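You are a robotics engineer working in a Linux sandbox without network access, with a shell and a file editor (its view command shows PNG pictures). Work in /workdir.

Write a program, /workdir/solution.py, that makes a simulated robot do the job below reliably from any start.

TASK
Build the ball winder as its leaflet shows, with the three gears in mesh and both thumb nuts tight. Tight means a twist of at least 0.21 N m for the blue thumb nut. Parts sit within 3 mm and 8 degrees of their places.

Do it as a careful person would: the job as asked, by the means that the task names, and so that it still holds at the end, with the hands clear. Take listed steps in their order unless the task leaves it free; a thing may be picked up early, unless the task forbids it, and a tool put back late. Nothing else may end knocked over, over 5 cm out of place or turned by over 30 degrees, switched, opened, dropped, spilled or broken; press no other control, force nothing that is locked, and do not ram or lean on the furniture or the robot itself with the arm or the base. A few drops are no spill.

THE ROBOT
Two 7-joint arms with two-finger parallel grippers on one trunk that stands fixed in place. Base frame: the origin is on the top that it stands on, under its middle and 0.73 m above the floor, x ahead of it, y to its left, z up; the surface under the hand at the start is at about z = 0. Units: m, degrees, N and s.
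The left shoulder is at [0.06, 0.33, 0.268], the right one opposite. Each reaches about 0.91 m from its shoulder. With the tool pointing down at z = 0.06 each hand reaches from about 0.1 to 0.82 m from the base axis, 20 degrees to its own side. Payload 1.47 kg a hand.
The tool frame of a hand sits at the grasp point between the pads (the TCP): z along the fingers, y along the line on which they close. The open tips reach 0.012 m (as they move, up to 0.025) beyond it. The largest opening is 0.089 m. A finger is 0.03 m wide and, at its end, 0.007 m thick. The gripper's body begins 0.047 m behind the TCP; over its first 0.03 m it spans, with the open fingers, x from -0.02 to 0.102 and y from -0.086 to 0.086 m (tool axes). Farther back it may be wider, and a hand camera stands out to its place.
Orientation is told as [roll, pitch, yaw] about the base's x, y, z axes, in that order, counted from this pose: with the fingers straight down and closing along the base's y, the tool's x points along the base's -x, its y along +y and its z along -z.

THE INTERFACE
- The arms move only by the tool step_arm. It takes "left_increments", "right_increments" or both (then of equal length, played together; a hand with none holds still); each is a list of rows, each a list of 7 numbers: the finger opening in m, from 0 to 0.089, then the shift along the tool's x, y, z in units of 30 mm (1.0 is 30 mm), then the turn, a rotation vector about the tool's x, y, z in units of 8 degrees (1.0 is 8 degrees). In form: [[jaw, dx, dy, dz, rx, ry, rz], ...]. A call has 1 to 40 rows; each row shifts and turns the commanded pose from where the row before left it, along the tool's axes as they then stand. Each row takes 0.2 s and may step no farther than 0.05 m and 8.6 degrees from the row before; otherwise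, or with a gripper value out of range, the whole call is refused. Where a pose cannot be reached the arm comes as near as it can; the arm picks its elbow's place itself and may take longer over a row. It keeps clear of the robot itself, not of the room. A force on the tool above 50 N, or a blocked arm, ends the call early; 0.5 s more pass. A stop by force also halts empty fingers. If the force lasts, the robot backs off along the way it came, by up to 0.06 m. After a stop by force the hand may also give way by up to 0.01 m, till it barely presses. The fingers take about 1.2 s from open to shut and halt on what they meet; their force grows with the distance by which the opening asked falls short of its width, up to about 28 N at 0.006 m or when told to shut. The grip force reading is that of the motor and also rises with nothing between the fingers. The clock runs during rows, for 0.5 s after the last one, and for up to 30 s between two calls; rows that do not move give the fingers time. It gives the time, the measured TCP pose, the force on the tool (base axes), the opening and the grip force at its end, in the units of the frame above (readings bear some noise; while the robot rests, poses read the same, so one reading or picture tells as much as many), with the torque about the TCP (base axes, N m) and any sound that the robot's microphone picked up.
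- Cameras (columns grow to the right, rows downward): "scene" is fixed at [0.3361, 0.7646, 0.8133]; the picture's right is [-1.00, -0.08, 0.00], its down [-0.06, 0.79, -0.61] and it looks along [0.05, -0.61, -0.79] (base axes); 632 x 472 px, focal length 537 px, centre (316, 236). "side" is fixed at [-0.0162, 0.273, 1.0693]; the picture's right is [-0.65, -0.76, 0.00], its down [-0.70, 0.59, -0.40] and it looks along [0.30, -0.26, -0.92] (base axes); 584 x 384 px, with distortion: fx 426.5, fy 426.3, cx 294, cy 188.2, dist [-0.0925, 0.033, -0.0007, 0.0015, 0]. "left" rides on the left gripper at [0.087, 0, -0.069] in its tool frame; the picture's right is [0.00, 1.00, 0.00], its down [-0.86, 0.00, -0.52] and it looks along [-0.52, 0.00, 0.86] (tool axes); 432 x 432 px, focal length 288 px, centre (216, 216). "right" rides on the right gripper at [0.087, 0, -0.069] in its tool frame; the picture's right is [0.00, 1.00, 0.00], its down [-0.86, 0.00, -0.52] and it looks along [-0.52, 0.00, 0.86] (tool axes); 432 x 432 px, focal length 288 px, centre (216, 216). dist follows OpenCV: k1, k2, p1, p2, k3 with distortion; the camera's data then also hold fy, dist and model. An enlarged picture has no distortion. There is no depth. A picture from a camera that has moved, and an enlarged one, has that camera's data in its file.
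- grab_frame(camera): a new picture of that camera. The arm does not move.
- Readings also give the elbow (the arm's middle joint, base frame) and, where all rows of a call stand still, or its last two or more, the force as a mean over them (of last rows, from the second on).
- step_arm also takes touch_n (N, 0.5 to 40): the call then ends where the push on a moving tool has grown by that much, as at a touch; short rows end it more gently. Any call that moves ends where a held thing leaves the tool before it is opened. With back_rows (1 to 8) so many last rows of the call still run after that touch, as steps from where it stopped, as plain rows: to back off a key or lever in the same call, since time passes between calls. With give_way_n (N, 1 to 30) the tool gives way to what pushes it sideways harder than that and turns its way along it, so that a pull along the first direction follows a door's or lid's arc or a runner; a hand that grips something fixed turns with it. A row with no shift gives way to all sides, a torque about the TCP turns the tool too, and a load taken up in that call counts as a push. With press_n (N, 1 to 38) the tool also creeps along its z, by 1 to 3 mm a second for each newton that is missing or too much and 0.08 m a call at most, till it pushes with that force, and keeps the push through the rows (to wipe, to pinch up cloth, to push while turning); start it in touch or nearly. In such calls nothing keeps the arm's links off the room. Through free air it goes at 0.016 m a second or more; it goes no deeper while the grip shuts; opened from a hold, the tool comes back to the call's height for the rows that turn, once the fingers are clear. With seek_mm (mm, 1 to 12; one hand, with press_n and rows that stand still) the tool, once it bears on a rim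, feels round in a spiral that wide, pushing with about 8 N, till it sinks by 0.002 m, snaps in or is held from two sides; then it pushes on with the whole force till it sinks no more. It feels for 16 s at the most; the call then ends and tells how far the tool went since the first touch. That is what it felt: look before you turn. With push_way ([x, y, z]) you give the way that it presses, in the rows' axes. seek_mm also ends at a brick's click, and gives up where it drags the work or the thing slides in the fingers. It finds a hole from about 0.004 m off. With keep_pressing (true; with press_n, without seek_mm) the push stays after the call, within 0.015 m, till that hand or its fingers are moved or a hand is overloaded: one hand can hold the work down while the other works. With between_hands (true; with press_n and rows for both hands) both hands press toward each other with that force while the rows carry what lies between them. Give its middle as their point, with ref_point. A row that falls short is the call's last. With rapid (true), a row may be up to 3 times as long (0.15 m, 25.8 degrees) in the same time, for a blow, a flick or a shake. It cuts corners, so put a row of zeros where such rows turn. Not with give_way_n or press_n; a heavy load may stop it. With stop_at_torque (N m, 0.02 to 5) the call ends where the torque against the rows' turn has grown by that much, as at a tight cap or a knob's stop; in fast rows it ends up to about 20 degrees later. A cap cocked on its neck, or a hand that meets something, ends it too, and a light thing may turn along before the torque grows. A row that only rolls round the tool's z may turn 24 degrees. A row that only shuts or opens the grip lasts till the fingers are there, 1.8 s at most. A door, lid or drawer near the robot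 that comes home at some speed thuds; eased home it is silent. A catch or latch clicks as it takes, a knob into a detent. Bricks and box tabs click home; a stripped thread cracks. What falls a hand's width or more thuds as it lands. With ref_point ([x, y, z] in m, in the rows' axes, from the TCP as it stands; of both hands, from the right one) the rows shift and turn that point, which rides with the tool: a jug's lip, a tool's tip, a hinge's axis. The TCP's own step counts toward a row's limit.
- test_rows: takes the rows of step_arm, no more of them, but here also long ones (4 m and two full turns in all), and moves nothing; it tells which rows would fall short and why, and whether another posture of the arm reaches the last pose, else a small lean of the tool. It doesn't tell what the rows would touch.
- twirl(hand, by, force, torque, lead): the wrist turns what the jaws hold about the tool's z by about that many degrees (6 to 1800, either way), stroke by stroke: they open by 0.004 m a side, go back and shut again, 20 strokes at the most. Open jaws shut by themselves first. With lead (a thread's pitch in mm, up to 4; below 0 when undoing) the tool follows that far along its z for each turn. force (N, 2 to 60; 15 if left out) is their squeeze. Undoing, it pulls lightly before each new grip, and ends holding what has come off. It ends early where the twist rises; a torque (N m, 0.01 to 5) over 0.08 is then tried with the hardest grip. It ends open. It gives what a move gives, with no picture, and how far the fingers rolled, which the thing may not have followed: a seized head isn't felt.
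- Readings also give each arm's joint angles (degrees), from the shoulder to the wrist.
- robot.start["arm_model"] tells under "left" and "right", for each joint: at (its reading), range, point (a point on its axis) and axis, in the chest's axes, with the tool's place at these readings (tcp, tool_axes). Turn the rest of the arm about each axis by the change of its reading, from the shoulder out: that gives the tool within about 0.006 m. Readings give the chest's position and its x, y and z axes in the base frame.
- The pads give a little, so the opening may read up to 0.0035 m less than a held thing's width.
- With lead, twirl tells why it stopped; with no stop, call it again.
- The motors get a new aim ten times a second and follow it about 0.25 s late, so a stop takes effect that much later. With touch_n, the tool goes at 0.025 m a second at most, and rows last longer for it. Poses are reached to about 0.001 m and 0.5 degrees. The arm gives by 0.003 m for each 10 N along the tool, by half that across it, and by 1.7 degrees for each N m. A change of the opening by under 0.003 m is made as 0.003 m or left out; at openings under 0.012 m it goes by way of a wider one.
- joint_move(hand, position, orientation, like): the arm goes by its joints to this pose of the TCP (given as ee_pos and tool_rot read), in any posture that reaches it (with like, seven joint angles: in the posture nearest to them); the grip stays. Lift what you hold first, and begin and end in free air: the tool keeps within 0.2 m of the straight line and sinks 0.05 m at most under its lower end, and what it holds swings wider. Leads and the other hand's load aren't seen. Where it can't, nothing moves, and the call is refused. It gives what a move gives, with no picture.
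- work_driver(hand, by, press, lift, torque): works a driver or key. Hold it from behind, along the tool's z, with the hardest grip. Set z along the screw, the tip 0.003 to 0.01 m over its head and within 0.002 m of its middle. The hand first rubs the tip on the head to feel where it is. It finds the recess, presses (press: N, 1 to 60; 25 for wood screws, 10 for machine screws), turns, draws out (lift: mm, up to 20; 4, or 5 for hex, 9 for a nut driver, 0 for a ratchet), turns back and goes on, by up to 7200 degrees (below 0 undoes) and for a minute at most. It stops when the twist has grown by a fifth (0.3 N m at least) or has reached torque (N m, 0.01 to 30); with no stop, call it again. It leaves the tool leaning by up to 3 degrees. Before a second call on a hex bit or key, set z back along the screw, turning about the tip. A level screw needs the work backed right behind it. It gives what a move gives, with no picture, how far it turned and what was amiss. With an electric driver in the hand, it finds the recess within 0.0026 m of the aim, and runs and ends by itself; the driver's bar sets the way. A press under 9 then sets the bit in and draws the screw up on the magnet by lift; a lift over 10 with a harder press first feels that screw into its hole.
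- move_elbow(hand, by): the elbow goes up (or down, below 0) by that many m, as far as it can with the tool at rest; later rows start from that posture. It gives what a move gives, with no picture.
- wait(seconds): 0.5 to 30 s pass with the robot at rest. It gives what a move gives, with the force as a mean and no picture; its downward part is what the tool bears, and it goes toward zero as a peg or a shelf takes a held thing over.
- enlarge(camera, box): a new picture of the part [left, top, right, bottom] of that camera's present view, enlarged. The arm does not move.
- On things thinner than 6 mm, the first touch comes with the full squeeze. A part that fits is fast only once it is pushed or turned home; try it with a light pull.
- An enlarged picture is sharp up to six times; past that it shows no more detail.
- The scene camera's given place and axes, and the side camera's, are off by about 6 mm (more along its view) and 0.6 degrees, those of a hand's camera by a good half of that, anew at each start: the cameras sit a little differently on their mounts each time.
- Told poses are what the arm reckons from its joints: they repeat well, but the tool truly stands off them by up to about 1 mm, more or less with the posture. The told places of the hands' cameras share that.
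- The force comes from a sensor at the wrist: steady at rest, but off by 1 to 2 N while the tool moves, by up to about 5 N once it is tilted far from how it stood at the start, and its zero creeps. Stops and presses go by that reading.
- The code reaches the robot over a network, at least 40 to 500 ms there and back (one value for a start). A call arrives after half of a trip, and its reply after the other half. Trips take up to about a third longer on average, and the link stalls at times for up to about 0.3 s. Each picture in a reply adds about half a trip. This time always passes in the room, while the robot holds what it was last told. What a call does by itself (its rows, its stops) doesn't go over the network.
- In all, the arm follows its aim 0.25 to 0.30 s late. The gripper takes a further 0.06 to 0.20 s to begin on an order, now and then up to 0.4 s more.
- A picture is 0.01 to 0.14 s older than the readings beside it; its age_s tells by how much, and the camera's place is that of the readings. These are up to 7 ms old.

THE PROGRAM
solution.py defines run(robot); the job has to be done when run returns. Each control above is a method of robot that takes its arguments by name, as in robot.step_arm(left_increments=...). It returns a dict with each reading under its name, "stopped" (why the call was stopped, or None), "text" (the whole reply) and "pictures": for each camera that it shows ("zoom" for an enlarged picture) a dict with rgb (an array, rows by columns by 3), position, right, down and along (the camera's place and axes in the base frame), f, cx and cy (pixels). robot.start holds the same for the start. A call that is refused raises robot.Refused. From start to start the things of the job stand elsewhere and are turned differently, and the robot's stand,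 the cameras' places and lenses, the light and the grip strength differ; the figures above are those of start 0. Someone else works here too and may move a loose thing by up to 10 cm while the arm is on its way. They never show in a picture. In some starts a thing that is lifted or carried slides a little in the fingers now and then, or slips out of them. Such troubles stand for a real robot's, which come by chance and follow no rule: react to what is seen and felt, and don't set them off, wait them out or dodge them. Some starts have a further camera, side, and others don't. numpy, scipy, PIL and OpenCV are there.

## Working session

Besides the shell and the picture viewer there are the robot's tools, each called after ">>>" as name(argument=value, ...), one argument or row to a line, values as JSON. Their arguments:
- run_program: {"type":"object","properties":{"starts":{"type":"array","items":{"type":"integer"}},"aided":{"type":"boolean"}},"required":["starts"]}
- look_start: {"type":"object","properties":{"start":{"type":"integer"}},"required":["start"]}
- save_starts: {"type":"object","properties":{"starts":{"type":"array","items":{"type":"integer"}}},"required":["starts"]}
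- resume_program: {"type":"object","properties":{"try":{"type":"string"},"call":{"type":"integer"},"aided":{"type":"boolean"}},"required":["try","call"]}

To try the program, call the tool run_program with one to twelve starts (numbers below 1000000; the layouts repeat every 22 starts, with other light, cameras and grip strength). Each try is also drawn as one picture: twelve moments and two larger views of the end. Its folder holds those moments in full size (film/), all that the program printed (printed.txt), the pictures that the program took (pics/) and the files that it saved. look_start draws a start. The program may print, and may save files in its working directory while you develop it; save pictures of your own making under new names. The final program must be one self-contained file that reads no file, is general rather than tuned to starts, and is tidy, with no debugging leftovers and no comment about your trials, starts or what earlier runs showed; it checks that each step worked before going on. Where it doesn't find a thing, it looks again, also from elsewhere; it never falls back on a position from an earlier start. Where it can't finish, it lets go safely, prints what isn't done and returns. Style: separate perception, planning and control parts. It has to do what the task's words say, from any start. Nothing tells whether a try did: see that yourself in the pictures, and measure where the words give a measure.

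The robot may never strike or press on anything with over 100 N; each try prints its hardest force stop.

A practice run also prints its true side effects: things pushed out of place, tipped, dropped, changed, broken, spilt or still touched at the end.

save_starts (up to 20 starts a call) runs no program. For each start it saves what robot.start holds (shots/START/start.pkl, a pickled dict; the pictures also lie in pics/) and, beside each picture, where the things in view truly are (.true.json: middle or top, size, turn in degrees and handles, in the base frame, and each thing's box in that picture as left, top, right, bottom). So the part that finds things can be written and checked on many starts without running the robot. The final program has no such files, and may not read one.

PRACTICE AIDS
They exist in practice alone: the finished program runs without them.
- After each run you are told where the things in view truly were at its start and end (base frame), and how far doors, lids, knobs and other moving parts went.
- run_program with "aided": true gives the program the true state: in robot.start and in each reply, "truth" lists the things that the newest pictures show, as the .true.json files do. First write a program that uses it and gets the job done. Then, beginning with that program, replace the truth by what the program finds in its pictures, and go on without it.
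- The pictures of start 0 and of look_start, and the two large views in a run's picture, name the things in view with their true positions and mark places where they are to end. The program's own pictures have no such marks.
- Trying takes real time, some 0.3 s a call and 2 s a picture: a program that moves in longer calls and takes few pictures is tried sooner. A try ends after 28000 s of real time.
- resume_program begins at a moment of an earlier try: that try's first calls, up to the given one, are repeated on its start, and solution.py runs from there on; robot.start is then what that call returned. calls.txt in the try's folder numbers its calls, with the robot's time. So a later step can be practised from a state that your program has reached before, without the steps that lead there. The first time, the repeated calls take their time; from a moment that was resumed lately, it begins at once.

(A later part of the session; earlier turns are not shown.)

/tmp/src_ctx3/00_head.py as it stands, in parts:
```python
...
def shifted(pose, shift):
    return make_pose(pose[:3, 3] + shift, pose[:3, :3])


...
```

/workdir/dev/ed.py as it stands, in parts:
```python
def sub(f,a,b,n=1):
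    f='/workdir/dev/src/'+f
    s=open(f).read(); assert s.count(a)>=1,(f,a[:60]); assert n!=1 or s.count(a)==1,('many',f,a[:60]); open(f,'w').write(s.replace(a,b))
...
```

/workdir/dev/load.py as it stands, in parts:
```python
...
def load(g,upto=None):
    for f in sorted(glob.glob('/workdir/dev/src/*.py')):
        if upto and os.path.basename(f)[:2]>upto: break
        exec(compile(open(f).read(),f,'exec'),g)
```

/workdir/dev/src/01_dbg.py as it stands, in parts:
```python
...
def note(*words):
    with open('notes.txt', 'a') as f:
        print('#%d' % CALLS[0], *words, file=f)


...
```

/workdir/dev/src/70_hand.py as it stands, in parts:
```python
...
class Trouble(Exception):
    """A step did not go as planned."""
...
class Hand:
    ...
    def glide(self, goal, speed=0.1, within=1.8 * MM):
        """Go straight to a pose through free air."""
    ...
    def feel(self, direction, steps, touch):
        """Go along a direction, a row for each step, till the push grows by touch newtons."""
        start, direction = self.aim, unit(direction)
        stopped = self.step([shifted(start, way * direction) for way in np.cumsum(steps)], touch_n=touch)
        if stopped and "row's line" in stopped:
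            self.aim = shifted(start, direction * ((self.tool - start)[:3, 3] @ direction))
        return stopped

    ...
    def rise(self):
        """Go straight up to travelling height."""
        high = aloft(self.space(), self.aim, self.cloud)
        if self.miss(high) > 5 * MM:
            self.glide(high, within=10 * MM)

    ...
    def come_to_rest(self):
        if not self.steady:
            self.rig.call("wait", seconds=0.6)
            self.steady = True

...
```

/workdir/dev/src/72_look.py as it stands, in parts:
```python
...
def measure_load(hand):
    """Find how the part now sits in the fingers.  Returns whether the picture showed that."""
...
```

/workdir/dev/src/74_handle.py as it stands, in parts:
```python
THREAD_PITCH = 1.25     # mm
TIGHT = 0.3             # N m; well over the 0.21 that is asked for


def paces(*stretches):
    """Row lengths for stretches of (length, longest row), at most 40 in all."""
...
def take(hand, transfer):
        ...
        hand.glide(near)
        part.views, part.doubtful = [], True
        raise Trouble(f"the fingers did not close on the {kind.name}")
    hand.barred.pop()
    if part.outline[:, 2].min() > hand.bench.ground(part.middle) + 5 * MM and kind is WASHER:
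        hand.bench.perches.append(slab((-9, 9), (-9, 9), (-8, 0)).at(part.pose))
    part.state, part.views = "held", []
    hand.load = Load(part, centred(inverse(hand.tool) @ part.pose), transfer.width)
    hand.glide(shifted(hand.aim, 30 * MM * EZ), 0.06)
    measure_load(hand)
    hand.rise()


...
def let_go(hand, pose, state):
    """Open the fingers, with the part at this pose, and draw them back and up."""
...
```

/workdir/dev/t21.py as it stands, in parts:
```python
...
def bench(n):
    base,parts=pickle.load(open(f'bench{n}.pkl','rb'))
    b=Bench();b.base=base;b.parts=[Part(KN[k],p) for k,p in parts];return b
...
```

```bash
cd /workdir; grep -n -A1 "twirl" runs/022_start0/trace.txt | cut -c1-420 | head -30; echo; grep -n -A1 "twirl" runs/022_start14/trace.txt | cut -c1-420 | head -30; grep -n -A28 "===== thumb nut on the idler" runs/022_start14/notes.txt | cut -c1-220
```

```text
402:#529 827.4 twirl left 0 {'by': 900, 'lead': 1.25, 'torque': 0.3} [354.50 26.20 97.20] [0.2, -0.7, 44.3] F [0.1, 0.2, 0.5] M [-0.02, 0.01, -0.02] jaw 0.044 0.1 None 
403-   TEXT fingers rolled: 900.0 | strokes: 6
--
405:#531 890.2 twirl left 0 {'by': 900, 'lead': 1.25, 'torque': 0.3} [354.40 27.10 94.50] [-1.1, 0.6, 44.1] F [0.2, -0.1, 0.5] M [0.02, 0.03, -0.02] jaw 0.044 0.1 None 
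406-   TEXT fingers rolled: 900.0 | strokes: 6
--
408:#533 928.1 twirl left 0 {'by': 900, 'lead': 1.25, 'torque': 0.3} [354.30 26.60 92.50] [-0.5, 0.6, 90.3] F [0.3, -0.1, 0.4] M [0.02, 0.03, -0.02] jaw 0.044 0.1 the twist at the wrist rose to the torque asked for 
409-   TEXT fingers rolled: 354.0 | strokes: 4 | stopped: the twist at the wrist rose to the torque asked for
--
439:#571 1030.2 twirl right 0 {'by': 900, 'lead': 1.25, 'torque': 0.3} [354.70 112.70 96.70] [1.4, -0.2, 134.1] F [-0.6, -0.1, -0.1] M [0.02, -0.12, 0.0] jaw 0.044 0.0 None 
440-   TEXT fingers rolled: 900.0 | strokes: 6
--
442:#573 1094.1 twirl right 0 {'by': 900, 'lead': 1.25, 'torque': 0.3} [354.80 111.10 94.10] [-2.3, 0.1, 133.2] F [-0.5, -0.3, -0.5] M [0.04, -0.1, 0.0] jaw 0.044 0.0 None 
443-   TEXT fingers rolled: 900.0 | strokes: 7
--
445:#575 1132.9 twirl right 0 {'by': 900, 'lead': 1.25, 'torque': 0.3} [355.30 111.20 93.30] [-0.6, 0.4, 172.1] F [-0.7, -0.2, -0.5] M [0.03, -0.12, -0.01] jaw 0.0437 0.1 the twist at the wrist rose to the torque asked for 
446-   TEXT fingers rolled: 374.0 | strokes: 5 | stopped: the twist at the wrist rose to the torque asked for

502:#639 1040.7 twirl left 0 {'by': 900, 'lead': 1.25, 'torque': 0.3} [354.60 -22.50 96.40] [0.4, -0.2, 43.8] F [-0.2, 0.9, -0.4] M [-0.15, -0.06, -0.01] jaw 0.0448 0.0 None 
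503-   TEXT fingers rolled: 900.0 | strokes: 7
--
505:#641 1107.3 twirl left 0 {'by': 900, 'lead': 1.25, 'torque': 0.3} [355.10 -22.10 95.10] [0.9, 0.1, 43.7] F [-0.1, 0.8, -0.2] M [-0.13, -0.06, -0.02] jaw 0.0448 0.0 None 
506-   TEXT fingers rolled: 900.0 | strokes: 7
--
508:#643 1146.5 twirl left 0 {'by': 900, 'lead': 1.25, 'torque': 0.3} [354.90 -22.70 94.30] [1.5, -0.1, 70.5] F [0.0, 0.8, -0.1] M [-0.14, -0.04, -0.01] jaw 0.0448 0.0 the twist at the wrist rose to the torque asked for 
509-   TEXT fingers rolled: 367.0 | strokes: 5 | stopped: the twist at the wrist rose to the torque asked for
179:#606 ===== thumb nut on the idler axle
180-#608 plan thumb nut on the idler axle left direct cost 0.1 (0.00 0.00 29.34) tilt 180.00@0 yaw 30.0
181-#614 remeasure thumb nut 1 score 0.82 0.82 support 0.70 0.71 (202.13 -134.59 9.12) tilt 0.03@-138 yaw -0.0 -> (201.67 -135.03 9.20) tilt 0.00@-161 yaw -0.0 OK
182-#617 remeasure thumb nut 2 score 0.80 0.78 support 0.69 0.67 (201.67 -135.03 9.20) tilt 0.00@-161 yaw -0.0 -> (201.70 -135.50 8.96) tilt 0.00@-158 yaw -0.0 OK
183-#620 gripped thumb nut True opening 30.0 of 29.0 (0.25 0.38 29.74) tilt 180.00@-172 yaw 29.9 F [0.3 0.4 0.2]
184-#623 in hand thumb nut support 0.72 (-0.20 -0.54 -0.77) tilt 0.44@-84 yaw -0.0
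185-#626 POSTURE [ 55.   3.   7. 120.  -1.  57.  10.] [ 41.   3.  21. 120.  -2.  57.  11.]
186-#627 POSTURE [ 57.   2.  -1. 121.  -1.  57. -38.] [ 37.   2.  20. 121.  -2.  57. -37.]
187-#628 POSTURE [ 59.   1.  -9. 123.  -0.  57. -85.] [ 33.   1.  17. 123.  -0.  57. -85.]
188-#631 sight support 0.62 [-0.18 1.46 0.24] sd [0.06 0.08 0.13]
189-#632 in hand thumb nut support 0.67 (-0.01 0.08 0.12) tilt 0.28@-32 yaw 0.0
190-#633 lined up (0.03 0.06 16.53) tilt 0.21@29 yaw 0.0 F [-0.1  0.6 -0.3]
191-#634 slid (0.43 0.37 10.83) tilt 0.21@29 yaw -0.1 dF [-0.4 -0.1  0.6] stopped in row 9 (
192-#635    pressed (354.70 -22.30 98.60) tilt 179.59@148 yaw -135.9 [ 5.  -1.8  5.6] None
193-#636    eased (354.70 -22.30 98.60) tilt 179.59@148 yaw -135.9 [-0.3 -0.5  0.5] None
194-#636 sought (1.11 -0.10 6.03) tilt 0.28@-104 yaw -0.9 dF [-0.2 -1.1  0.8] 
195-#638 in hand thumb nut support 0.68 (-0.06 0.06 0.43) tilt 0.16@-3 yaw -0.0
196-#638    left (1.05 -0.05 6.46) tilt 0.29@-71 yaw -0.9
197-#639 twirl (1.06 0.04 4.26) tilt 0.38@-21 yaw -1.2 None
198-#641 twirl (0.73 -0.37 2.96) tilt 0.22@133 yaw -1.3 None
199-#643 twirl (1.56 0.07 2.17) tilt 0.84@134 yaw 25.5 the twist at the wrist rose to the torque asked for
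200-#646 TROUBLE the thumb nut does not sit right
201-#657 on seat thumb nut score 0.76 support 0.83 (-0.56 0.16 0.18) tilt 0.69@124 yaw 0.0
202-#659 plan thumb nut on the idler axle left direct cost 0.1 (0.00 0.00 29.34) tilt 180.00@0 yaw -75.0
203-#662 POSTURE [ 34.   0.  16. 124.  -0.  55. -25.] [ 23.   0.  27. 124.  -0.  55. -25.]
204-#666 remeasure thumb nut 3 score 0.77 0.78 support 0.83 0.82 (355.15 -22.97 62.13) tilt 0.73@128 yaw -0.1 -> (355.03 -22.58 62.35) tilt 0.67@122 yaw -0.1 OK
205-#669 remeasure thumb nut 4 score 0.76 0.76 support 0.80 0.77 (355.03 -22.58 62.35) tilt 0.67@122 yaw -0.1 -> (355.08 -22.54 62.38) tilt 0.79@113 yaw -0.1 OK
206-#672 gripped thumb nut True opening 30.0 of 29.0 (-0.12 -0.35 29.92) tilt 179.88@8 yaw -75.1 F [-1.3  0.7  0.2]
207-#675 in hand thumb nut support 0.61 (-0.20 -1.13 -0.93) tilt 1.81@-73 yaw 0.0
```

```bash
cd /workdir; cat > solution.py <<'EOF'
import numpy as np
def run(robot):
    s=robot.start
    h='left' if s['left_ee_pos'][2]<s['right_ee_pos'][2] else 'right'
    def step(rows,**k):
        r=robot.step_arm(**{h+'_increments':rows},**k); return r
    def show(r): print(r[h+'_ee_pos'],r[h+'_tool_rot'],r[h+'_opening'],r[h+'_contact_force'],r['stopped'],[l for l in r['text'].split('\n') if not l.startswith(('left_','right_','chest'))])
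    r=robot.twirl(hand=h,by=90,lead=1.25,torque=0.3); show(r)
    for i in range(5):
        r=robot.twirl(hand=h,by=-900,lead=-1.25,torque=0.8); show(r)
        if r[h+'_opening']<0.033: break
    r=step([[0,0,0,-0.1,0,0,0]]*10,touch_n=4); show(r)
EOF
grep -n "#67[2-9]" runs/022_start14/trace.txt | cut -c1-250
```

```text
533:#672 1190.0 step_arm left 1 {} [354.60 -22.30 92.30] [-0.1, 0.9, 104.8] F [-1.3, 0.7, 0.2] M [-0.16, 0.07, 0.02] jaw 0.03 27.8 None 
534:#673 1191.3 step_arm left 3 {} [354.80 -21.50 122.00] [-0.1, 1.0, 104.8] F [0.2, 1.3, -9.0] M [-0.28, -0.04, 0.0] jaw 0.03 28.1 None 
535:#674 1192.4 wait left 0 {'seconds': 0.6} [355.00 -21.60 121.80] [-0.1, 0.9, 104.8] F [0.0, 1.4, -9.1] M [-0.21, -0.01, 0.0] jaw 0.03 28.3 None 
536:#676 1194.1 step_arm left 4 {} [354.30 -21.40 191.00] [-0.1, 0.9, 104.8] F [-0.2, 1.0, -9.6] M [-0.21, -0.08, -0.01] jaw 0.03 27.9 None 
537:#677 1196.2 joint_move left 0 {} [353.60 -22.20 190.90] [-0.1, 1.7, 149.8] F [0.1, 1.0, -9.8] M [-0.17, -0.06, -0.01] jaw 0.0295 27.8 None 
538:#678 1197.7 step_arm left 4 {} [354.10 -22.60 118.10] [0.0, 1.8, 149.6] F [0.4, 0.9, -7.9] M [-0.22, 0.05, 0.01] jaw 0.0295 27.8 None 
539:#679 1198.8 wait left 0 {'seconds': 0.6} [353.90 -22.10 117.90] [0.0, 1.8, 149.7] F [0.1, 0.7, -8.3] M [-0.23, 0.03, 0.04] jaw 0.0295 28.1 None 
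```

>>> resume_program(
  try="022_start0",
  call=533,
)

```text
start 0: the program ran to its end; ended at 1117 s after 5 calls; force stops 0; side effects: winder nut is still touched; picture: runs/024_start0/film.png
truly, at the start (base frame, m): flanged brass bush middle [0.232, 0.357, 0.024], turned -105.0 degrees; flanged brass bush middle [0.431, 0.221, 0.024], turned -127.0 degrees; flanged brass bush middle [0.17, -0.012, 0.015], turned -179.0 degrees; large crank gear middle [0.336, 0.287, 0.035], turned 174.0 degrees; white idler gear middle [0.419, 0.481, 0.019], turned -95.0 degrees; black spool gear middle [0.502, 0.204, 0.023], turned 38.0 degrees; steel axle washer middle [0.225, 0.13, 0.019], turned -90.0 degrees; steel axle washer middle [0.225, 0.07, 0.019], turned -90.0 degrees; crank grip middle [0.474, 0.398, 0.037], turned -114.0 degrees; slanted spool head middle [0.193, -0.27, 0.064], turned 132.0 degrees; spool disc middle [0.485, -0.096, 0.019], turned 123.0 degrees; winding spool middle [0.265, -0.374, 0.048], turned 123.0 degrees; wire yarn guide middle [0.335, -0.34, 0.08], turned -90.0 degrees; green tension post middle [0.175, 0.099, 0.026], turned 56.0 degrees; green tension post middle [0.428, -0.244, 0.035], turned 66.0 degrees; blue thumb nut middle [0.504, 0.051, 0.02], turned 95.0 degrees
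truly, at the end (base frame, m): flanged brass bush middle [0.355, -0.025, 0.044], turned -148.0 degrees; large crank gear middle [0.354, 0.113, 0.059], turned -90.0 degrees; white idler gear middle [0.355, 0.028, 0.046], turned 89.0 degrees; black spool gear middle [0.355, -0.025, 0.047], turned 2.0 degrees; steel axle washer middle [0.355, 0.112, 0.061], turned -9.0 degrees; steel axle washer middle [0.355, 0.028, 0.061], turned -136.0 degrees; crank grip middle [0.474, 0.398, 0.037], turned -114.0 degrees; slanted spool head middle [0.193, -0.27, 0.064], turned 132.0 degrees; spool disc middle [0.485, -0.096, 0.019], turned 123.0 degrees; winding spool middle [0.265, -0.374, 0.048], turned 123.0 degrees; wire yarn guide middle [0.335, -0.34, 0.08], turned -90.0 degrees; green tension post middle [0.175, 0.099, 0.026], turned 56.0 degrees; green tension post middle [0.428, -0.244, 0.035], turned 66.0 degrees; blue thumb nut middle [0.355, 0.027, 0.115], turned 64.0 degrees; blue thumb nut middle [0.499, 0.102, 0.02], turned -40.0 degrees; ball winder base middle [0.345, 0.04, 0.042], turned -90.0 degrees
[0.3542, 0.0265, 0.0924] [-0.5, 0.7, 70.2] 0.045 [0.4, 0.1, 0.6] the twist at the wrist rose to the torque asked for ['t: 942.0', 'fingers rolled: 15.0', 'strokes: 2', 'stopped: the twist at the wrist rose to the torque asked for']
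[0.3542, 0.0275, 0.0958] [1.1, 0.0, -109.7] 0.044 [-0.1, 0.0, 0.6] None ['t: 1009.1', 'fingers rolled: -900.0', 'strokes: 6']
[0.3542, 0.0266, 0.099] [0.7, 0.1, -109.5] 0.044 [0.2, 0.3, 0.5] None ['t: 1083.5', 'fingers rolled: -900.0', 'strokes: 6']
[0.3549, 0.0267, 0.1054] [0.4, -0.1, -79.8] 0.0285 [0.4, 0.4, 0.4] it has come off its thread and is still held ['t: 1114.4', 'fingers rolled: -390.0', 'strokes: 3', 'stopped: it has come off its thread and is still held']
[0.3549, 0.0266, 0.1351] [0.4, -0.1, -79.8] 0.0285 [0.5, 0.3, 0.3] None ['t: 1117.0', "left joints allow a turn about the tool's z of: [320.0, -30.0]"]
```

```bash
cd /workdir; cat dev/src/30_find.py dev/src/24_fit.py; cat dev/ed.py dev/t21.py dev/t31.py dev/t32.py
```

```text
GOOD_SCORE, FAIR_SCORE = 0.45, 0.3


@dataclass
class Sighting:
    """A pose that explains some pictures, and how well it does, from 0 to 1."""
    pose: np.ndarray
    score: float
    support: float = 0.0        # the share of its edges that the pictures show


def resting_turns(kind, tilt):
    """Orientations in which the part may lie with its axis tilted this much."""
    headings = (0,) if tilt in (0, 180) else range(0, 360, 18 if tilt > 30 else 45)
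    if kind.teeth:
        spins = np.linspace(0, 360 / kind.teeth, 6 if tilt == 0 else 3 if tilt < 30 else 1, endpoint=False)
    else:
        spins = np.arange(0, max(kind.period, 1), 15 if tilt < 30 else 90)
    return [turn(EZ, h) @ turn(EY, tilt) @ turn(EZ, spin - h * (tilt < 30))
            for h in headings for spin in spins]


class SilhouetteSearch:
    """Slides a part's silhouette over the patches of its colour round a place in several views."""
    CELL = 1.2 * MM

    def __init__(self, kind, place, radius, views, screens, ground):
        self.shape, self.body, self.place, self.ground = kind.shape, kind.body, place, ground
        self.half = int(1.4 * kind.body.reach / self.CELL)
        self.slack = int((1.3 * radius + 0.02 + 0.6 * kind.body.reach) / self.CELL)
        steps = np.arange(-radius, radius + MM, 1.5 * MM)
        self.grid = np.array(list(itertools.product(place[0] + steps, place[1] + steps,
                                                    np.array(kind.perches) * MM)))
        self.patches = [self._patch(view, kind.colour, screens) for view in views]

    def _patch(self, view, colour, screens):
        zoom = 1 / (view.scale(self.place) * self.CELL)
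        evidence = (view.likeness(colour) - 0.5) * view.free(screens, self.ground(self.place))
        evidence = cv2.GaussianBlur(evidence, (0, 0), 0.4 / zoom)
        side = 2 * (self.half + self.slack) + 1
        corner = side // 2 - zoom * view.project(self.place)
        return view, zoom, cv2.warpAffine(evidence, np.column_stack([zoom * np.eye(2), corner]), (side, side))

    def best_pose(self, matrix):
        """The best resting pose with this orientation, and its evidence."""
        corners = (self.body.corners - self.body.middle) @ matrix.T
        feet = (self.shape.corners - self.body.middle) @ matrix.T
        feet = feet[feet[:, 2] < feet[:, 2].min() + BOARD_LEVEL]
        feet = feet[::len(feet) // 60 + 1]
        heights = (self.ground(self.grid[:, None] + feet) - feet[:, 2]).max(1)
        middles = self.grid + heights[:, None] * EZ
        reference = np.append(self.place[:2], np.median(heights))
        total = np.zeros(len(middles))
        for view, zoom, patch in self.patches:
            pixels = (view.project(reference + corners) - view.project(reference)) * zoom + self.half
            stamp = np.zeros((2 * self.half + 1,) * 2, np.uint8)
            for solid in np.split(pixels, np.cumsum([len(s) for s in self.body.solids[:-1]])):
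                paint_hull(stamp, solid)
            sums = cv2.matchTemplate(patch, stamp.astype(np.float32), cv2.TM_CCORR)
            at = (view.project(middles) - view.project(self.place)) * zoom + self.slack
            at = np.clip(at.round().astype(int), 0, 2 * self.slack)
            total += sums[at[:, 1], at[:, 0]]
        best = total.argmax()
        return make_pose(middles[best] - matrix @ self.body.middle, matrix), total[best]


def edge_support(shape, pose, views, screens):
    return Fit(shape, pose, views, spread(1, 1, 1, 1), screens).refine(0.5).support


def colour_share(kind, pose, views, screens):
    """How much of the part's silhouette has its colour, and how much of a band around it."""
    inside, around, ground = [], [], apply(pose, kind.shape.corners)[:, 2].min()
    for view in views:
        free, likeness = view.free(screens, ground), view.likeness(kind.colour)
        body = view.mask([(kind.body, pose)])
        near, far = (view.mask([(kind.shape, pose)], grow) for grow in (1.5 * MM, 5 * MM))
        inside.append(likeness[body & free])
        around.append(likeness[far & ~near & free])
    return tuple(float(np.concatenate(shares + [[0]]).mean()) for shares in (inside, around))


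def settle(kind, pose, views, screens, doubt, reach=3.0):
    """Fit a part to the views from a guess that is good to about reach mm, and rate the result."""
    doubt = doubt if kind.period else np.append(doubt[:5], 1e-6)
    coarse, fine = ([r for r in reaches if r <= reach] for reaches in ((5, 4, 3, 2.5, 2), (1, 1, 0.7, 0.5)))
    fit = Fit(kind.shape, pose, views, doubt, screens)
    fit.refine(*coarse, colour=kind.colour, body=kind.body)
    fit.search(np.minimum(2 * doubt, spread(1.5, 1.5, 0, 0))).refine(*fine)
    lying = abs(pose[2, 2]) < 0.5
    for slide in (0, 5, -5, 10, -10)[:5 if lying else 1] if coarse else ():
        if fit.support < 0.55:
            guess = pose @ make_pose(slide * MM * EZ)
            plain = Fit(kind.shape, guess, views, doubt, screens).refine(*coarse, *fine)
            fit = max(fit, plain, key=lambda f: f.support)
    inside, around = colour_share(kind, fit.pose, views, screens)
    return Sighting(fit.pose, float(np.sqrt(fit.support) * max(inside - around, 0)), fit.support)


def turned_to_marker(kind, pose, views, screens):
    pitch = 360 / kind.teeth
    poses = [spun(pose, pitch * k) for k in range(round(kind.period / pitch))]
    return max(poses, key=lambda p: edge_support(kind.marker, p, views, screens))


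def views_of(place, views, most=4):
    """The views that show a place best, none of them hidden there."""
    def off_centre(view):
        return distance(view.project(place), view.size / 2)

    def shows(view):
        pixel = view.project(place)
        return view.inside(pixel, 4) and not view.hidden[int(pixel[1]), int(pixel[0])]

    return sorted(filter(shows, views), key=off_centre)[:most]


def locate(kind, place, radius, views, screens, ground, tilts=None, sure=0.62):
    """The best explanation of the views by a part that rests round a place, with one of some tilts."""
    search = SilhouetteSearch(kind, place, radius, views, screens, ground)
    guesses = []
    for tilt in tilts or kind.rests:
        ranked = sorted((search.best_pose(m) for m in resting_turns(kind, tilt)), key=lambda g: -g[1])
        lead = ranked[0][0]
        axis = 0 if kind.period == 360 and not kind.teeth else 2
        rivals = [g for g in ranked if angle_between(g[0][:3, axis], lead[:3, axis]) > 70]
        guesses.append((tilt, ranked[:1] + rivals[:1]))
    most = max(family[0][1] for _, family in guesses)
    best = Sighting(guesses[0][1][0][0], 0.0)
    for tilt, family in guesses:
        doubt = spread(4, 0.5, 0.7, 10) if tilt in (0, 180) else spread(4, 4, 8, 10)
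        for pose, evidence in family:
            if evidence > max(0.6 * most - 10, 0):
                found = settle(kind, pose, views, screens, doubt)
                found.score *= 0.75 if found.pose[2, 2] < -0.5 else 1
                best = max(best, found, key=lambda sighting: sighting.score)
        if best.score > sure:
            break
    if kind.marker and best.score > 0:
        best.pose = turned_to_marker(kind, best.pose, views, screens)
        best = settle(kind, best.pose, views, screens, spread(1, 1, 2, 2), 0.7)
    return best


def fit_in_hand(kind, view, in_hand, depth, screens):
    """Fit a part between the pads, at a depth along the fingers; it may have slid and turned a little."""
    pads, guess = view.tool @ make_pose(depth * EZ), view.tool @ in_hand
    doubt = np.array([1 * MM, 1 * MM, 2 * MM, *np.radians([0.7, 3, 1.5 if kind.period else 0.3])])

    def fit_from(pose, slack=1):
        return Fit(kind.shape, pose, [view], slack * doubt, screens, pads, wobble=0)

    def nearby(pose):
        return fit_from(pose).search(spread(2, 3, 0, 0)).refine(1, 1, 0.7, 0.5, 0.3)

    def slid(pose):
        return nearby(fit_from(pose, 4).search(np.array([8 * MM, 0, 12 * MM, 0, 0.1, 0])).refine(2, 1.5, 1).pose)

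    def tipped(angle):
        return turned(guess, turn(pads[:3, 1], angle), pads[:3, 3])

    spins = [spun(guess, a * 90 / kind.teeth) for a in (1, -1, 2)] if kind.teeth else []
    trials = ([(nearby, pose, 0.75) for pose in (*spins, tipped(4), tipped(-4))]
              + [(slid, pose, 0.58) for pose in (guess, *spins, *map(tipped, (10, -10, 20, -20, 35, -35)))])
    best = nearby(guess)
    for method, pose, enough in trials:
        if best.support < enough:
            fit = method(pose)
            best = fit if fit.support > best.support + 0.04 else best
    if kind is CRANK_GEAR:
        poses = [spun(best.pose, k * 360 / kind.teeth) for k in (0, 1, -1)]
        pose = max(poses, key=lambda p: edge_support(kind.marker, p, [view], screens) + 0.1 * (p is poses[0]))
        best = best if pose is poses[0] else nearby(pose)
    return best


class GroundMap:
    """What the views say about each spot of the bench; ground gives the level under any points."""

    def __init__(self, frame, xs, ys, cell, ground):
        self.cell = cell
        x, y = np.meshgrid(np.arange(*xs, cell), np.arange(*ys, cell), indexing="ij")
        self.points = apply(frame, np.stack([x, y, np.zeros_like(x)], -1))
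        self.points[..., 2] = np.maximum(ground(self.points), MAT_LEVEL)

    def likeness(self, material, height, views, screens=()):
        """The mean likeness at a height over the ground, less where few views see a spot, and their number."""
        total, count = np.zeros((2, *self.points.shape[:2]), np.float32)
        for view in views:
            pixels = view.project(self.points + height * EZ)
            inside, likeness = view.inside(pixels), sample(view.likeness(material), pixels)
            for level in np.unique(self.points[inside, 2]):
                free = view.free(screens, level, 2 * MM).astype(np.float32)
                seen = sample(free, pixels) * (inside & (self.points[..., 2] == level))
                total += seen * likeness
                count += seen
        return total / (count + 0.5), count

    def likely_places(self, kind, views, screens):
        """Places where the colour and size of a patch suit the part, the likeliest first."""
        height = min(kind.body.middle[2], 25 * MM)
        likeness = self.likeness(kind.colour, height, views, screens)[0]
        size = max(kind.body.high[0], 8 * MM) / self.cell
        peaks = cv2.GaussianBlur(likeness, (0, 0), 0.55 * size) - cv2.GaussianBlur(likeness, (0, 0), 1.8 * size)
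        while peaks.max() > 0.08:
            index = np.unravel_index(peaks.argmax(), peaks.shape)
            yield self.points[index] + height * EZ
            cv2.circle(peaks, (int(index[1]), int(index[0])), int(size + 6 * MM / self.cell), 0, -1)


def find_base(view):
    """The pose of the board-sized gap in the mat, or None."""
    bench = GroundMap(np.eye(4), (0.0, 0.8), (-0.6, 0.6), 4 * MM, lambda points: BOARD_LEVEL)
    mat, seen = bench.likeness("mat", 0, [view])
    evidence = (0.5 - 1.5 * mat) * seen
    spots = np.moveaxis(np.indices((101, 101)) - 50, 0, -1) * bench.cell
    guesses = []
    for yaw in range(-90, 90, 4):
        outside = beyond(BOARD_AREA, make_pose(matrix=turn(EZ, yaw)), np.dstack([spots, 0 * spots[..., 0]]))
        stamp = (outside < 0) - 2.0 * ((outside > 10 * MM) & (outside < 35 * MM))
        sums = cv2.filter2D(evidence, -1, stamp / np.abs(stamp).sum(), borderType=cv2.BORDER_CONSTANT)
        index = np.unravel_index(sums.argmax(), sums.shape)
        guesses.append((sums[index], yaw, bench.points[index]))
    _, yaw, middle = max(guesses, key=lambda guess: guess[0])
    fit = Fit(BASE_SHAPE, make_pose(middle, turn(EZ, yaw)), [view], spread(10, 8, 0.1, 5))
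    if fit.refine(12, 10, 8, 6, 4, colour="mat").refine(3, 2, 1).support < 0.4:
        return None

    def hole_brightness(pose):
        holes = np.array([(*hole, 0) for hole in (*POST_HOLES, GUIDE_HOLE)]) * MM
        return sample(view.smoothed(1.5), view.project(apply(pose, holes))[None])[..., 0].sum()

    pose = min(fit.pose, spun(fit.pose, 180), key=hole_brightness)
    return make_pose([*pose[:2, 3], BOARD_LEVEL], turn(EZ, heading(pose[:3, 0])))


def calibrate(optics, views):
    """Fit the base and the camera's mount together.  Returns whether that worked."""
    random = np.random.default_rng(0)
    for attempt in range(8):
        fit = Fit(BASE_SHAPE, optics.base, views, spread(20, 3, 0.1, 5), calibrating=True)
        fit.values[6:9] = random.normal(0, 2 * MM, 3) * (attempt > 0)
        fit.refine(20, 16, 12, 10, 8, 6, 4, 3, colour="mat").refine(2, 2, 1.5, 1, 1, 0.7, 0.5, 0.5)
        if fit.support > 0.65:
            optics.mount_error, optics.base = optics.mount_error @ fit.mount_change, fit.pose
            optics.balance_on_mat([view.renewed() for view in views])
            return True
    return False


def twisted(twist):
    """The pose that a shift, twist[:3], and a rotation vector, twist[3:], lead to."""
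    return make_pose(twist[:3], rotation(twist[3:]))


WOBBLE = 0.5 * MM           # how far the tool stands off its told pose, posture by posture
MOUNT_SPREAD = np.array([3 * MM, 3 * MM, 6 * MM, 0.006, 0.006, 0.006])


def spread(sideways, upward, tilt, spin):
    """How far a pose may be off, along and about its own axes, in mm and degrees."""
    return np.concatenate([np.array([sideways, sideways, upward]) * MM, np.radians([tilt, tilt, spin])])


class Fit:
    """Brings a shape's edges onto the edges in some views, by least squares.

    The doubt holds along and about the axes of a frame, by default at the
    shape's middle.  Riders are further (shape, pose) pairs that move with it.
    Besides the pose the fit finds each view's wobble and, when calibrating, a
    correction to the mount of the camera that took the views.
    """

    def __init__(self, shape, pose, views, doubt, screens=(), frame=None, riders=(),
                 wobble=WOBBLE, calibrating=False):
        self.pieces, self.views = [(shape, pose), *riders], views
        self.frame = pose @ make_pose(shape.middle) if frame is None else frame
        self.screens = [[screens_before(view, *piece, [*screens, *self.pieces[:i], *self.pieces[i + 1:]], doubt[0])
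                         for i, piece in enumerate(self.pieces)] for view in views]
        mount = MOUNT_SPREAD if calibrating else np.zeros(6)
        self.prior = np.maximum(np.concatenate([doubt, mount, np.full(3 * len(views), wobble)]), 1e-7) ** -2.0
        self.values = np.zeros(len(self.prior))
        self.support = self.seen = 0.0

    @property
    def motion(self):
        return self.frame @ twisted(self.values[:6]) @ inverse(self.frame)

    @property
    def pose(self):
        return self.motion @ self.pieces[0][1]

    @property
    def mount_change(self):
        return twisted(self.values[6:12])

    def motion_in(self, number):
        """How the shape seems to have moved, as seen in one of the views."""
        camera = self.views[number].pose
        wobbled = shifted(self.motion, self.values[12 + 3 * number:15 + 3 * number])
        return camera @ inverse(self.mount_change) @ inverse(camera) @ wobbled

    def _edges(self, body=None):
        """For each view and piece: the edges expected, the pixels per metre there, and their rows."""
        for number, (view, screens) in enumerate(zip(self.views, self.screens)):
            for (shape, pose), before in zip(self.pieces, screens):
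                edges = expected_edges(view, body or shape, self.motion_in(number) @ pose, before)
                if len(edges.points) >= 5:
                    yield view, edges, view.scale(edges.points.mean(0)), self._rows(number, edges)

    def search(self, limits):
        """Try a grid of motions within these limits, and take the one that meets the most edges."""
        lever = np.repeat([1, self.pieces[0][0].reach], 3)
        counts = np.ceil(limits * lever / (0.3 * MM))
        while np.prod(2 * counts + 1) > 5000:
            counts = np.ceil(counts * 0.9 - 0.5).clip(counts > 0)
        grid = np.array(list(itertools.product(*(np.arange(-n, n + 1) * limit / max(n, 1)
                                                 for n, limit in zip(counts, limits)))), np.float32)
        tolerance = 0.6 * (limits * lever / np.maximum(counts, 1)).max()
        votes = np.zeros(len(grid))
        for view, edges, scale, rows in self._edges():
            moves = rows[:, :6].astype(np.float32) @ grid.T
            offsets, _, _, strength = edge_profiles(view, edges, float(np.abs(moves).max()) + 2)
            step = offsets[1] - offsets[0]
            blur = np.hypot(tolerance * scale, 0.7) / step
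            met = cv2.GaussianBlur(edge_quality(strength), (int(2.5 * blur) * 2 + 1, 1), blur) * blur
            index = ((moves - offsets[0]) / step + 0.5).astype(np.int32)
            share = edges.weights / scale * np.where(edges.outline, 1, 0.6)
            votes += share @ np.take_along_axis(np.minimum(met, 0.4), index, axis=1)
        votes *= 1 - 0.04 * ((grid / np.maximum(limits, 1e-9)) ** 2).sum(1)
        self.values[:6] += grid[votes.argmax()] * (votes.max() > 0)
        return self

    def refine(self, *reaches_mm, colour=None, body=None):
        """One step for each reach, the distance within which edges are looked for.

        With a colour, only the outline counts; with a body, only that piece of the shape.
        """
        for reach in reaches_mm:
            normal, pull = np.diag(self.prior), -self.prior * self.values
            matched = self.seen = 0.0
            for view, edges, scale, rows in self._edges(body):
                pixels = max(2.0, reach * MM * scale)
                offsets, confidence = find_edges(view, edges, pixels, colour)
                weights = edge_weights(edges, offsets, confidence, pixels)
                normal += rows.T @ (rows * weights[:, None])
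                pull += rows.T @ (weights * offsets)
                share = edges.weights / scale * np.where(edges.outline, 1, 0.3)
                matched += share @ (confidence * np.exp(-0.5 * (offsets / (0.6 + 0.15 * MM * scale)) ** 2))
                self.seen += share.sum()
            self.values = self.values + np.linalg.solve(normal, pull)
            self.support = matched / max(self.seen, 1e-9)
            self.errors = np.sqrt(np.diag(np.linalg.inv(normal)))  #DBG
        return self

    def _rows(self, number, edges):
        """How each edge sample moves in a view as each of the values changes."""
        view = self.views[number]
        slopes, own, camera = edge_gradients(view, edges), self.frame[:3, :3], view.pose[:3, :3]
        pivot = self.frame[:3, 3] + own @ self.values[:3]
        rows = np.zeros((len(slopes), len(self.values)))
        rows[:, :12] = np.hstack([slopes @ own, np.cross(edges.points - pivot, slopes) @ own,
                                  -slopes @ camera, -np.cross(edges.points - view.eye, slopes) @ camera])
        rows[:, 12 + 3 * number:15 + 3 * number] = slopes
        return rows
def sub(f,a,b,n=1):
    f='/workdir/dev/src/'+f
    s=open(f).read(); assert s.count(a)>=1,(f,a[:60]); assert n!=1 or s.count(a)==1,('many',f,a[:60]); open(f,'w').write(s.replace(a,b))
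def between(f,a,b,new):
    f='/workdir/dev/src/'+f
    s=open(f).read(); i=s.index(a); j=s.index(b,i) if b else len(s); open(f,'w').write(s[:i]+new+s[j:])
from load import *; load(globals()); exec(open('dbg.py').read())
np.set_printoptions(precision=2,suppress=True,linewidth=170)
S=start(0); arms={h:Arm(S['arm_model'][h],np.array(S['chest position'])) for h in HANDS}
KN={k.name:k for k in KINDS}
def bench(n):
    base,parts=pickle.load(open(f'bench{n}.pkl','rb'))
    b=Bench();b.base=base;b.parts=[Part(KN[k],p) for k,p in parts];return b
OTHER={'left':'right','right':'left'}
def parkq(h):
    sg=1 if h=='left' else -1
    q0=np.array(S[OTHER[h]+'_joint angles'])
    return Space(arms[h],[slab((-1000,1000),(-1000,1000),(-200,200))],arms[OTHER[h]],q0).postures(make_pose([0.3,sg*0.38,0.38],tool_down(0,10)))[0][0]
PARK={h:parkq(h) for h in HANDS}
def pitch_of(in_part): return angle_between(in_part[:3,2],-EZ)
def spaces_for(b,part): return {h:Space(arms[h],b.blocks(part),arms[OTHER[h]],PARK[OTHER[h]]) for h in HANDS}
def desc(tr): return ('%s cost %.1f pitch %.0f lean %.0f'%(tr.hand,tr.cost,pitch_of(tr.in_part),angle_between(tr.pick.contact[:3,2],-EZ)) if tr else 'NONE')
if __name__=='__main__':
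  for n in [int(a) for a in sys.argv[1:]] or [109]:
    b=bench(n);print('==',n)
    for st in STEPS:
        seat=st.seat(b);t=time.time();res=[];steep=0 if st.kind is NUT else 180
        for part in b.of_kind(st.kind,'loose'):
            e=Errand(spaces_for(b,part),part);tr=e.to(seat,steep)
            res.append((tr.cost if tr else NEVER,tr,part,e))
        c,tr,part,e=min(res,key=lambda r:r[0])
        if len(sys.argv)<=2 or not tr or c>7 or pitch_of(tr.in_part)>20:
          print('%-28s'%st.title,fmt(part.pose),'|',desc(tr),'%.1fs'%(time.time()-t))
        if not tr:
            tr=e.by_way_of(free_spots(b,part),seat,steep);print('     staged',desc(tr),fmt(tr.seat.poses[0]) if tr else '','%.1fs'%(time.time()-t))
        part.pose=seat.poses[0];part.state='fitted'
from t21 import *
from collections import Counter
def why(space,kind,pose,in_part,width):
    tool=pose@in_part;lean=angle_between(tool[:3,2],-EZ)
    if lean>=MOST_LEAN: return None
    ob=space.obstacles
    for op in (width-MM,width+JAW_PLAY):
        d=ob.distances(apply(tool,jaw_cloud(op).fine));
        if d.min()<0.9*MM: return 'hit%d'%d.min(0).argmin()
    if not len(space.postures(tool,step=5)[0]): return 'posture'
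    s=Site(space,kind,[pose],30*MM*EZ,True)
    contact=tool;empty,loaded=jaw_cloud(width+JAW_PLAY),loaded_cloud(kind,inverse(in_part),width)
    withdrawn,lifted=withdrawal(kind,pose,contact,width),shifted(contact,s.lift)
    ew=[contact,withdrawn,aloft(space,withdrawn,empty)];lw=[contact,lifted,aloft(space,lifted,loaded)]
    own=Obstacles([b.at(pose) for b in kind.blocks])
    for i,(th,cl,way) in enumerate(((ob,empty,ew),(own,empty,ew),(ob,jaw_cloud(width),lw[:2]),(ob,loaded,lw[1:]))):
        if th.clearance(cl,between(way),2*MM)<0.8*MM: return 'way%d'%i
    return 'OK' if s._visit(pose,in_part,width) else 'follow'
def case(n,kind,xy):
    b=bench(n);part=min(b.of_kind(kind),key=lambda p:distance(p.pose[:2,3]*1000,xy))
    for st in STEPS:
        if st.kind is kind: break
        p=[q for q in b.of_kind(st.kind,'loose')][0];p.pose=st.seat(b).poses[0];p.state='fitted'
    sp=spaces_for(b,part);print('==',n,kind.name,fmt(part.pose))
    for pitch in range(-165,181,15):
        if abs(abs(pitch)-part.tilt)<66:
            print(pitch,len(grips_for(kind,pitch)),{h:dict(Counter(w for g in grips_for(kind,pitch) for a in g.azimuths for w in [why(sp[h],kind,part.pose,g.at(a),g.width)] if w)) for h in HANDS})
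    return b,part,sp
if __name__=='__main__':
  for c in ((120,BUSH,(428,385)),(109,BUSH,(167,0)),(109,NUT,(152,-357)),(113,NUT,(132,26))): case(*c)
from t31 import *
import rv,re
def stock_bench(run):
    notes=open(glob.glob(f'/workdir/runs/*{run}/notes.txt')[-1]).read().splitlines()
    b=Bench();b.base=pickle.load(open(glob.glob(f'/workdir/runs/*{run}/optics.pkl')[-1],'rb'))['right'][2]
    for l in notes:
        m=re.match(r'#\d+ stock (.*?) ([\d.]+) (\(.*)',l)
        if m and float(m[2])>0.3: b.parts.append(Part(KN[m[1]],rv.parse(m[3])))
    return b
def reasons(b,kind,xy):
    part=min(b.of_kind(kind),key=lambda p:distance(p.pose[:2,3]*1000,xy))
    sp=spaces_for(b,part);print('==',kind.name,fmt(part.pose))
    for pitch in range(-165,181,15):
        if abs(abs(pitch)-part.tilt)<66:
            print(pitch,len(grips_for(kind,pitch)),{h:dict(Counter(w for g in grips_for(kind,pitch) for a in g.azimuths for w in [why(sp[h],kind,part.pose,g.at(a),g.width)] if w)) for h in HANDS})
    return part,sp
if __name__=='__main__':
    b=stock_bench('021_start0')
    part,sp=reasons(b,BUSH,(431,220))
    for i,bl in enumerate(sp['left'].obstacles.blocks[:50]): print(i,mm(bl.pose[:3,3]),mm(bl.half))
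```

```bash
cd /workdir/dev; sed -n 1,140p src/20_view.py
```

```text
# =============================================================================
# PERCEPTION
# =============================================================================

CAMERA_IN_TOOL = make_pose([0.087, 0, -0.069],
                           np.array([[0, 1, 0], unit([-0.8556, 0, -0.5177]),
                                     unit([-0.5177, 0, 0.8556])]).T)
TINTS = np.array([[1, -1, 0], [0, -0.8, 0.8], [0.053, 0.053, 0.053]], np.float32)
EDGE_COLOURS = np.array([[0.2, 0.35, 0.15], [0.9, -0.9, 0], [0.4, 0.4, -0.8]], np.float32)


def tints(rgb):
    """Colours as two ratios, which hardly depend on the light, and a weakly weighted brightness."""
    return np.log(np.asarray(rgb, np.float32) + 8) @ TINTS.T


@functools.cache
def colour_odds(material):
    """How likely the material is to show each colour of a 64 x 64 x 64 table."""
    scatter, *shades = MATERIALS[material]
    shades = tints(shades)
    colours = tints(np.indices((64, 64, 64)).reshape(3, -1).T * 4 + 1.5)
    misses = []
    for start, run in zip(shades, np.diff(shades, axis=0)):
        share = np.clip((colours - start) @ run / (run @ run), 0, 1)
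        misses.append(((colours - start - share[:, None] * run) ** 2).sum(1))
    volume = scatter ** 2 * (distance(shades[0], shades[-1]) + 2.7 * scatter)
    return (1 + np.min(misses, axis=0) / (2 * scatter) ** 2) ** -3 / volume


@functools.cache
def likeness_table(material):
    """From 0 to 1: how much each colour speaks for the material, before each of the BACKDROPS."""
    own = colour_odds(material) + 0.09 * colour_odds("steel") * (material in GLOSSY)
    others = np.max([colour_odds(m) for m in MATERIALS if m != material and m not in BACKDROPS[-1]], axis=0)
    rivals = [0.12 * others + sum(colour_odds(m) for m in grounds if m != material) for grounds in BACKDROPS]
    return np.array([own / (own + rival) for rival in rivals], np.float32)


@dataclass
class Optics:
    """How one camera differs from its data sheet, and the base's pose once that is known."""
    mount_error: np.ndarray = field(default_factory=lambda: np.eye(4))
    gains: np.ndarray = field(default_factory=lambda: np.ones(3))
    base: np.ndarray = None

    def balance_on_mat(self, views):
        """Set the colour gains so that the mat shows its usual tint."""
        pixels = np.vstack([view.rgb[(view.backdrop == 0) & ~view.hidden][::7] for view in views])
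        cast = np.median(tints(pixels), 0) - tints(MATERIALS["mat"][2])
        self.gains = np.exp(np.linalg.solve(TINTS, -cast * [1, 1, 0]))


class View:
    """A picture together with the pose of the camera that took it.

    The screens are (shape, pose) pairs of things that stand in the camera's way.
    """

    def __init__(self, picture, optics, screens=()):
        self.picture, self.optics = picture, optics
        self.rgb = picture["rgb"]
        self.f = picture["f"]
        self.centre = np.array([picture["cx"], picture["cy"]]) - 0.5
        self.size = np.array(self.rgb.shape[1::-1])
        axes = np.array([picture["right"], picture["down"], picture["along"]], float).T
        self.told = make_pose(picture["position"], Rotation.from_matrix(axes).as_matrix())
        self.pose = self.told @ optics.mount_error
        self.screens = [screen for screen in screens if self.may_show(*screen)]
        self._smoothed, self._likeness = {}, {}

    def renewed(self):
        """The same picture under the camera's latest calibration."""
        return View(self.picture, self.optics, self.screens)

    def may_show(self, shape, pose):
        sight = apply(pose, shape.middle) - self.eye
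        half_field = angle_between(*self.rays([(0, 0), self.size])) / 2
        size = np.degrees(np.arcsin(min(1, shape.reach / np.linalg.norm(sight))))
        return size == 90 or angle_between(sight, self.rays(self.size / 2)) < half_field + size + 2

    @property
    def eye(self):
        return self.pose[:3, 3]

    @property
    def tool(self):
        return self.told @ inverse(CAMERA_IN_TOOL)

    def project(self, points):
        local = (np.asarray(points) - self.eye) @ self.pose[:3, :3]
        return self.centre + self.f * local[..., :2] / np.maximum(local[..., 2:], 1e-3)

    def rays(self, pixels):
        flat = (np.asarray(pixels, float) - self.centre) / self.f
        return unit(np.concatenate([flat, np.ones_like(flat[..., :1])], -1) @ self.pose[:3, :3].T)

    def on_level(self, pixels, z):
        rays = self.rays(pixels)
        return self.eye + rays * (z - self.eye[2]) / np.minimum(rays[..., 2:], -1e-3)

    def inside(self, pixels, border=2):
        return ((pixels >= border) & (pixels <= self.size - 1 - border)).all(-1)

    def scale(self, point):
        """Pixels per metre at a point."""
        return self.f / max((point - self.eye) @ self.pose[:3, 2], 1e-3)

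    def smoothed(self, sigma):
        """The picture as brightness and two colour differences, blurred."""
        if sigma not in self._smoothed:
            opponent = self.rgb.astype(np.float32) @ EDGE_COLOURS.T
            self._smoothed[sigma] = cv2.GaussianBlur(opponent, (0, 0), sigma)
        return self._smoothed[sigma]

    def likeness(self, material):
        if material not in self._likeness:
            self._likeness[material] = likeness_table(material)[self.backdrop, self.colour_numbers]
        return self._likeness[material]

    def balanced(self):
        soft = cv2.GaussianBlur(self.rgb, (0, 0), 0.8)
        return np.clip(np.where(soft > 250, soft, (soft + 8.0) * self.optics.gains - 8), 0, 255)

    def colour_numbers(self):
        return self.balanced.astype(np.int32) // 4 @ np.array([4096, 64, 1], np.int32)

    def backdrop(self):
        """For each pixel, which of the BACKDROPS it shows where no part stands."""
        labels = np.full(self.rgb.shape[:2], len(BACKDROPS) - 1, np.uint8)
        if self.optics.base is not None:
            pixels = np.indices(labels.shape)[::-1].transpose(1, 2, 0)
            off_mat = beyond(MAT_AREA, self.optics.base, self.on_level(pixels, MAT_LEVEL))
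            labels[off_mat < -2 * MM], labels[off_mat > 6 * MM] = 0, 1
            labels[self.mask([(BASE_SHAPE, self.optics.base)], MM)] = len(BACKDROPS) - 1
```

```bash
cd /workdir/dev; cat > e1.py <<'EOF'
from ed import *
# --- nut safety, guarded lifts
sub('74_handle.py','''TIGHT = 0.3             # N m; well over the 0.21 that is asked for
''','''TIGHT = 0.3             # N m; well over the 0.21 that is asked for
STUCK = 5.0             # N; more than any loose part weighs
''')
sub('74_handle.py','''    hand.glide(shifted(hand.aim, 30 * MM * EZ), 0.06)
    measure_load(hand)
    hand.rise()
''','''    if kind is NUT and hand.bench.over_axle(part.middle):
        unscrew(hand)
    lift(hand, EZ, 30 * MM)
    measure_load(hand)
    hand.rise()


def lift(hand, direction, height):
    """Draw the load away from where it stands, or let go of it if it holds fast there."""
    for _ in range(2):
        goal = shifted(hand.aim, height * direction)
        if not hand.feel(direction, paces((height, 5 * MM)), STUCK):
            return
        note('LIFT stopped', hand.force, hand.rig.readings['stopped'])  #DBG
        height = (goal - hand.aim)[:3, 3] @ direction
        hand.come_to_rest()
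        if hand.force @ direction < hand.rest_force @ direction - STUCK + 1 or height < MM:
            break
    if height > MM:
        part = hand.load.part
        part.doubtful = True
        let_go(hand, hand.held, "loose")
        raise Trouble(f"the {part.kind.name} holds fast")
''')
EOF
grep -n "stopped in row" -r ../runs/022_start0/trace.txt | cut -c1-330 | head -8; grep -c "" ../runs/022_start0/trace.txt; grep -n "gripped" ../runs/022_start0/notes.txt | cut -c1-200
```

```text
102:#135 202.6 step_arm left 7 {} [430.40 219.70 193.10] [0.1, -0.1, -120.0] F [0.3, 0.1, 0.3] M [-0.02, 0.03, 0.0] jaw 0.0 19.6 stopped in row 7 (left hand): the held thing left the tool; the commanded pose is now the measured one 
103:   TEXT left joints allow a turn about the tool's z of: [250.0, -150.0] | heard: thud | stopped in row 7 (left hand): the held thing left the tool; the commanded pose is now the measured one
126:#164 262.0 step_arm left 20 {'touch_n': 6} [354.60 -26.80 65.00] [0.1, 0.0, 74.8] F [0.1, 0.3, 0.9] M [-0.01, -0.01, -0.01] jaw 0.0136 27.8 stopped in row 20 (left hand): the force on the tool changed by as much as was asked; the commanded pose now lies on the row's line, as far along as the tool got 
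295:#388 596.4 step_arm left 24 {'touch_n': 6} [355.00 27.60 73.00] [0.0, 0.3, 85.8] F [0.2, -0.1, 0.8] M [0.0, -0.01, -0.01] jaw 0.0273 27.9 stopped in row 24 (left hand): the force on the tool changed by as much as was asked; the commanded pose now lies on the row's line, as far along as the tool got 
400:#526 772.7 step_arm left 15 {'touch_n': 6} [355.00 26.50 99.90] [-0.3, 0.0, -134.8] F [0.3, 0.5, 1.1] M [-0.04, 0.07, 0.01] jaw 0.0291 27.7 stopped in row 10 (left hand): the force on the tool changed by as much as was asked; the commanded pose now lies on the row's line, as far along as the tool got 
437:#568 975.2 step_arm right 15 {'touch_n': 6} [354.90 112.20 99.00] [-0.7, -0.1, -45.3] F [-0.7, -0.2, 0.1] M [-0.01, -0.11, -0.02] jaw 0.0288 28.0 stopped in row 9 (right hand): the force on the tool changed by as much as was asked; the commanded pose now lies on the row's line, as far along as the tool got 
515:#661 1253.4 step_arm right 14 {'touch_n': 6} [354.30 -17.50 88.20] [0.0, 30.1, 91.4] F [-0.2, -0.5, 0.2] M [-0.02, -0.07, 0.01] jaw 0.0381 27.0 stopped in row 14 (right hand): the force on the tool changed by as much as was asked; the commanded pose now lies on the row's line, as far along as the tool got 
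614:#785 1432.2 step_arm left 12 {'touch_n': 3} [363.90 -240.90 76.60] [0.9, 0.2, 119.9] F [0.1, 0.3, 0.6] M [-0.08, -0.01, 0.0] jaw 0.0155 28.0 stopped in row 12 (left hand): the force on the tool changed by as much as was asked; the commanded pose now lies on the row's line, as far along as the tool got 
728
27:#131 gripped brass bush True opening 13.6 of 14.0 (0.33 -0.59 32.07) tilt 179.86@136 yaw 60.0 F [0.1 0.2 0.3]
33:#149 gripped brass bush True opening 13.6 of 14.0 (-0.36 0.08 35.06) tilt 179.90@179 yaw -135.1 F [0.  0.2 0.1]
56:#220 gripped brass bush True opening 13.9 of 14.0 (4.83 0.27 35.24) tilt 165.00@-180 yaw 31.0 F [ 0.1 -0.2  0.5]
72:#288 gripped brass bush True opening 13.6 of 14.0 (-0.09 -0.76 31.82) tilt 179.78@63 yaw 75.0 F [0.1 0.1 0. ]
85:#319 gripped crank gear True opening 31.9 of 32.0 (6.74 0.50 41.51) tilt 165.00@-180 yaw 90.3 F [-0.2 -0.5  0.9]
100:#371 gripped idler gear True opening 27.3 of 28.0 (0.23 -0.87 38.91) tilt 179.88@-92 yaw 60.1 F [0.3 0.2 0.9]
115:#407 gripped spool gear True opening 23.9 of 24.0 (0.20 0.08 38.53) tilt 179.77@-154 yaw 179.9 F [0.5 0.2 0.8]
130:#450 gripped washer True opening 26.0 of 26.0 (0.48 -0.66 23.57) tilt 179.86@45 yaw 180.0 F [-0.3  0.3  0.4]
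143:#480 gripped washer True opening 25.1 of 26.0 (-0.43 0.19 24.51) tilt 179.90@-0 yaw 60.1 F [-0.4 -0.2  0.3]
156:#515 gripped thumb nut True opening 29.1 of 29.0 (-0.63 -0.02 29.46) tilt 179.78@-27 yaw 90.1 F [0.1 0.3 0.8]
173:#557 gripped thumb nut True opening 28.8 of 29.0 (-0.18 -0.00 29.44) tilt 179.78@-117 yaw 179.9 F [-0.6  0.   0.2]
189:#597 gripped crank grip True opening 22.0 of 22.0 (-0.11 0.07 39.55) tilt 179.90@178 yaw -135.0 F [0.3 0.3 0.5]
205:#641 gripped spool head True opening 38.1 of 38.0 (-12.57 -0.53 37.26) tilt 149.81@-0 yaw -0.2 F [-0.4 -0.3  0. ]
221:#685 gripped spool disc True opening 22.0 of 22.0 (0.47 0.20 31.45) tilt 179.90@180 yaw -179.9 F [0.1 0.6 0.5]
235:#729 gripped winding spool True opening 31.9 of 32.0 (6.85 0.47 40.99) tilt 164.70@-179 yaw -0.1 F [-0.3 -0.5  0.2]
250:#775 gripped tension post True opening 15.5 of 16.0 (0.77 -0.80 66.38) tilt 179.77@-153 yaw -105.2 F [0.  0.5 0.7]
260:#819 gripped tension post True opening 16.1 of 16.0 (-0.04 0.10 67.04) tilt 179.90@-91 yaw 179.9 F [0.2 0.7 0.6]
273:#854 gripped tension post True opening 15.5 of 16.0 (0.01 0.24 62.71) tilt 179.78@155 yaw -45.1 F [-0.4 -0.6 -0.1]
290:#889 gripped yarn guide True opening 12.1 of 11.0 (-22.31 0.52 40.48) tilt 150.10@-0 yaw 180.0 F [-0.1 -0.4  0. ]
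```

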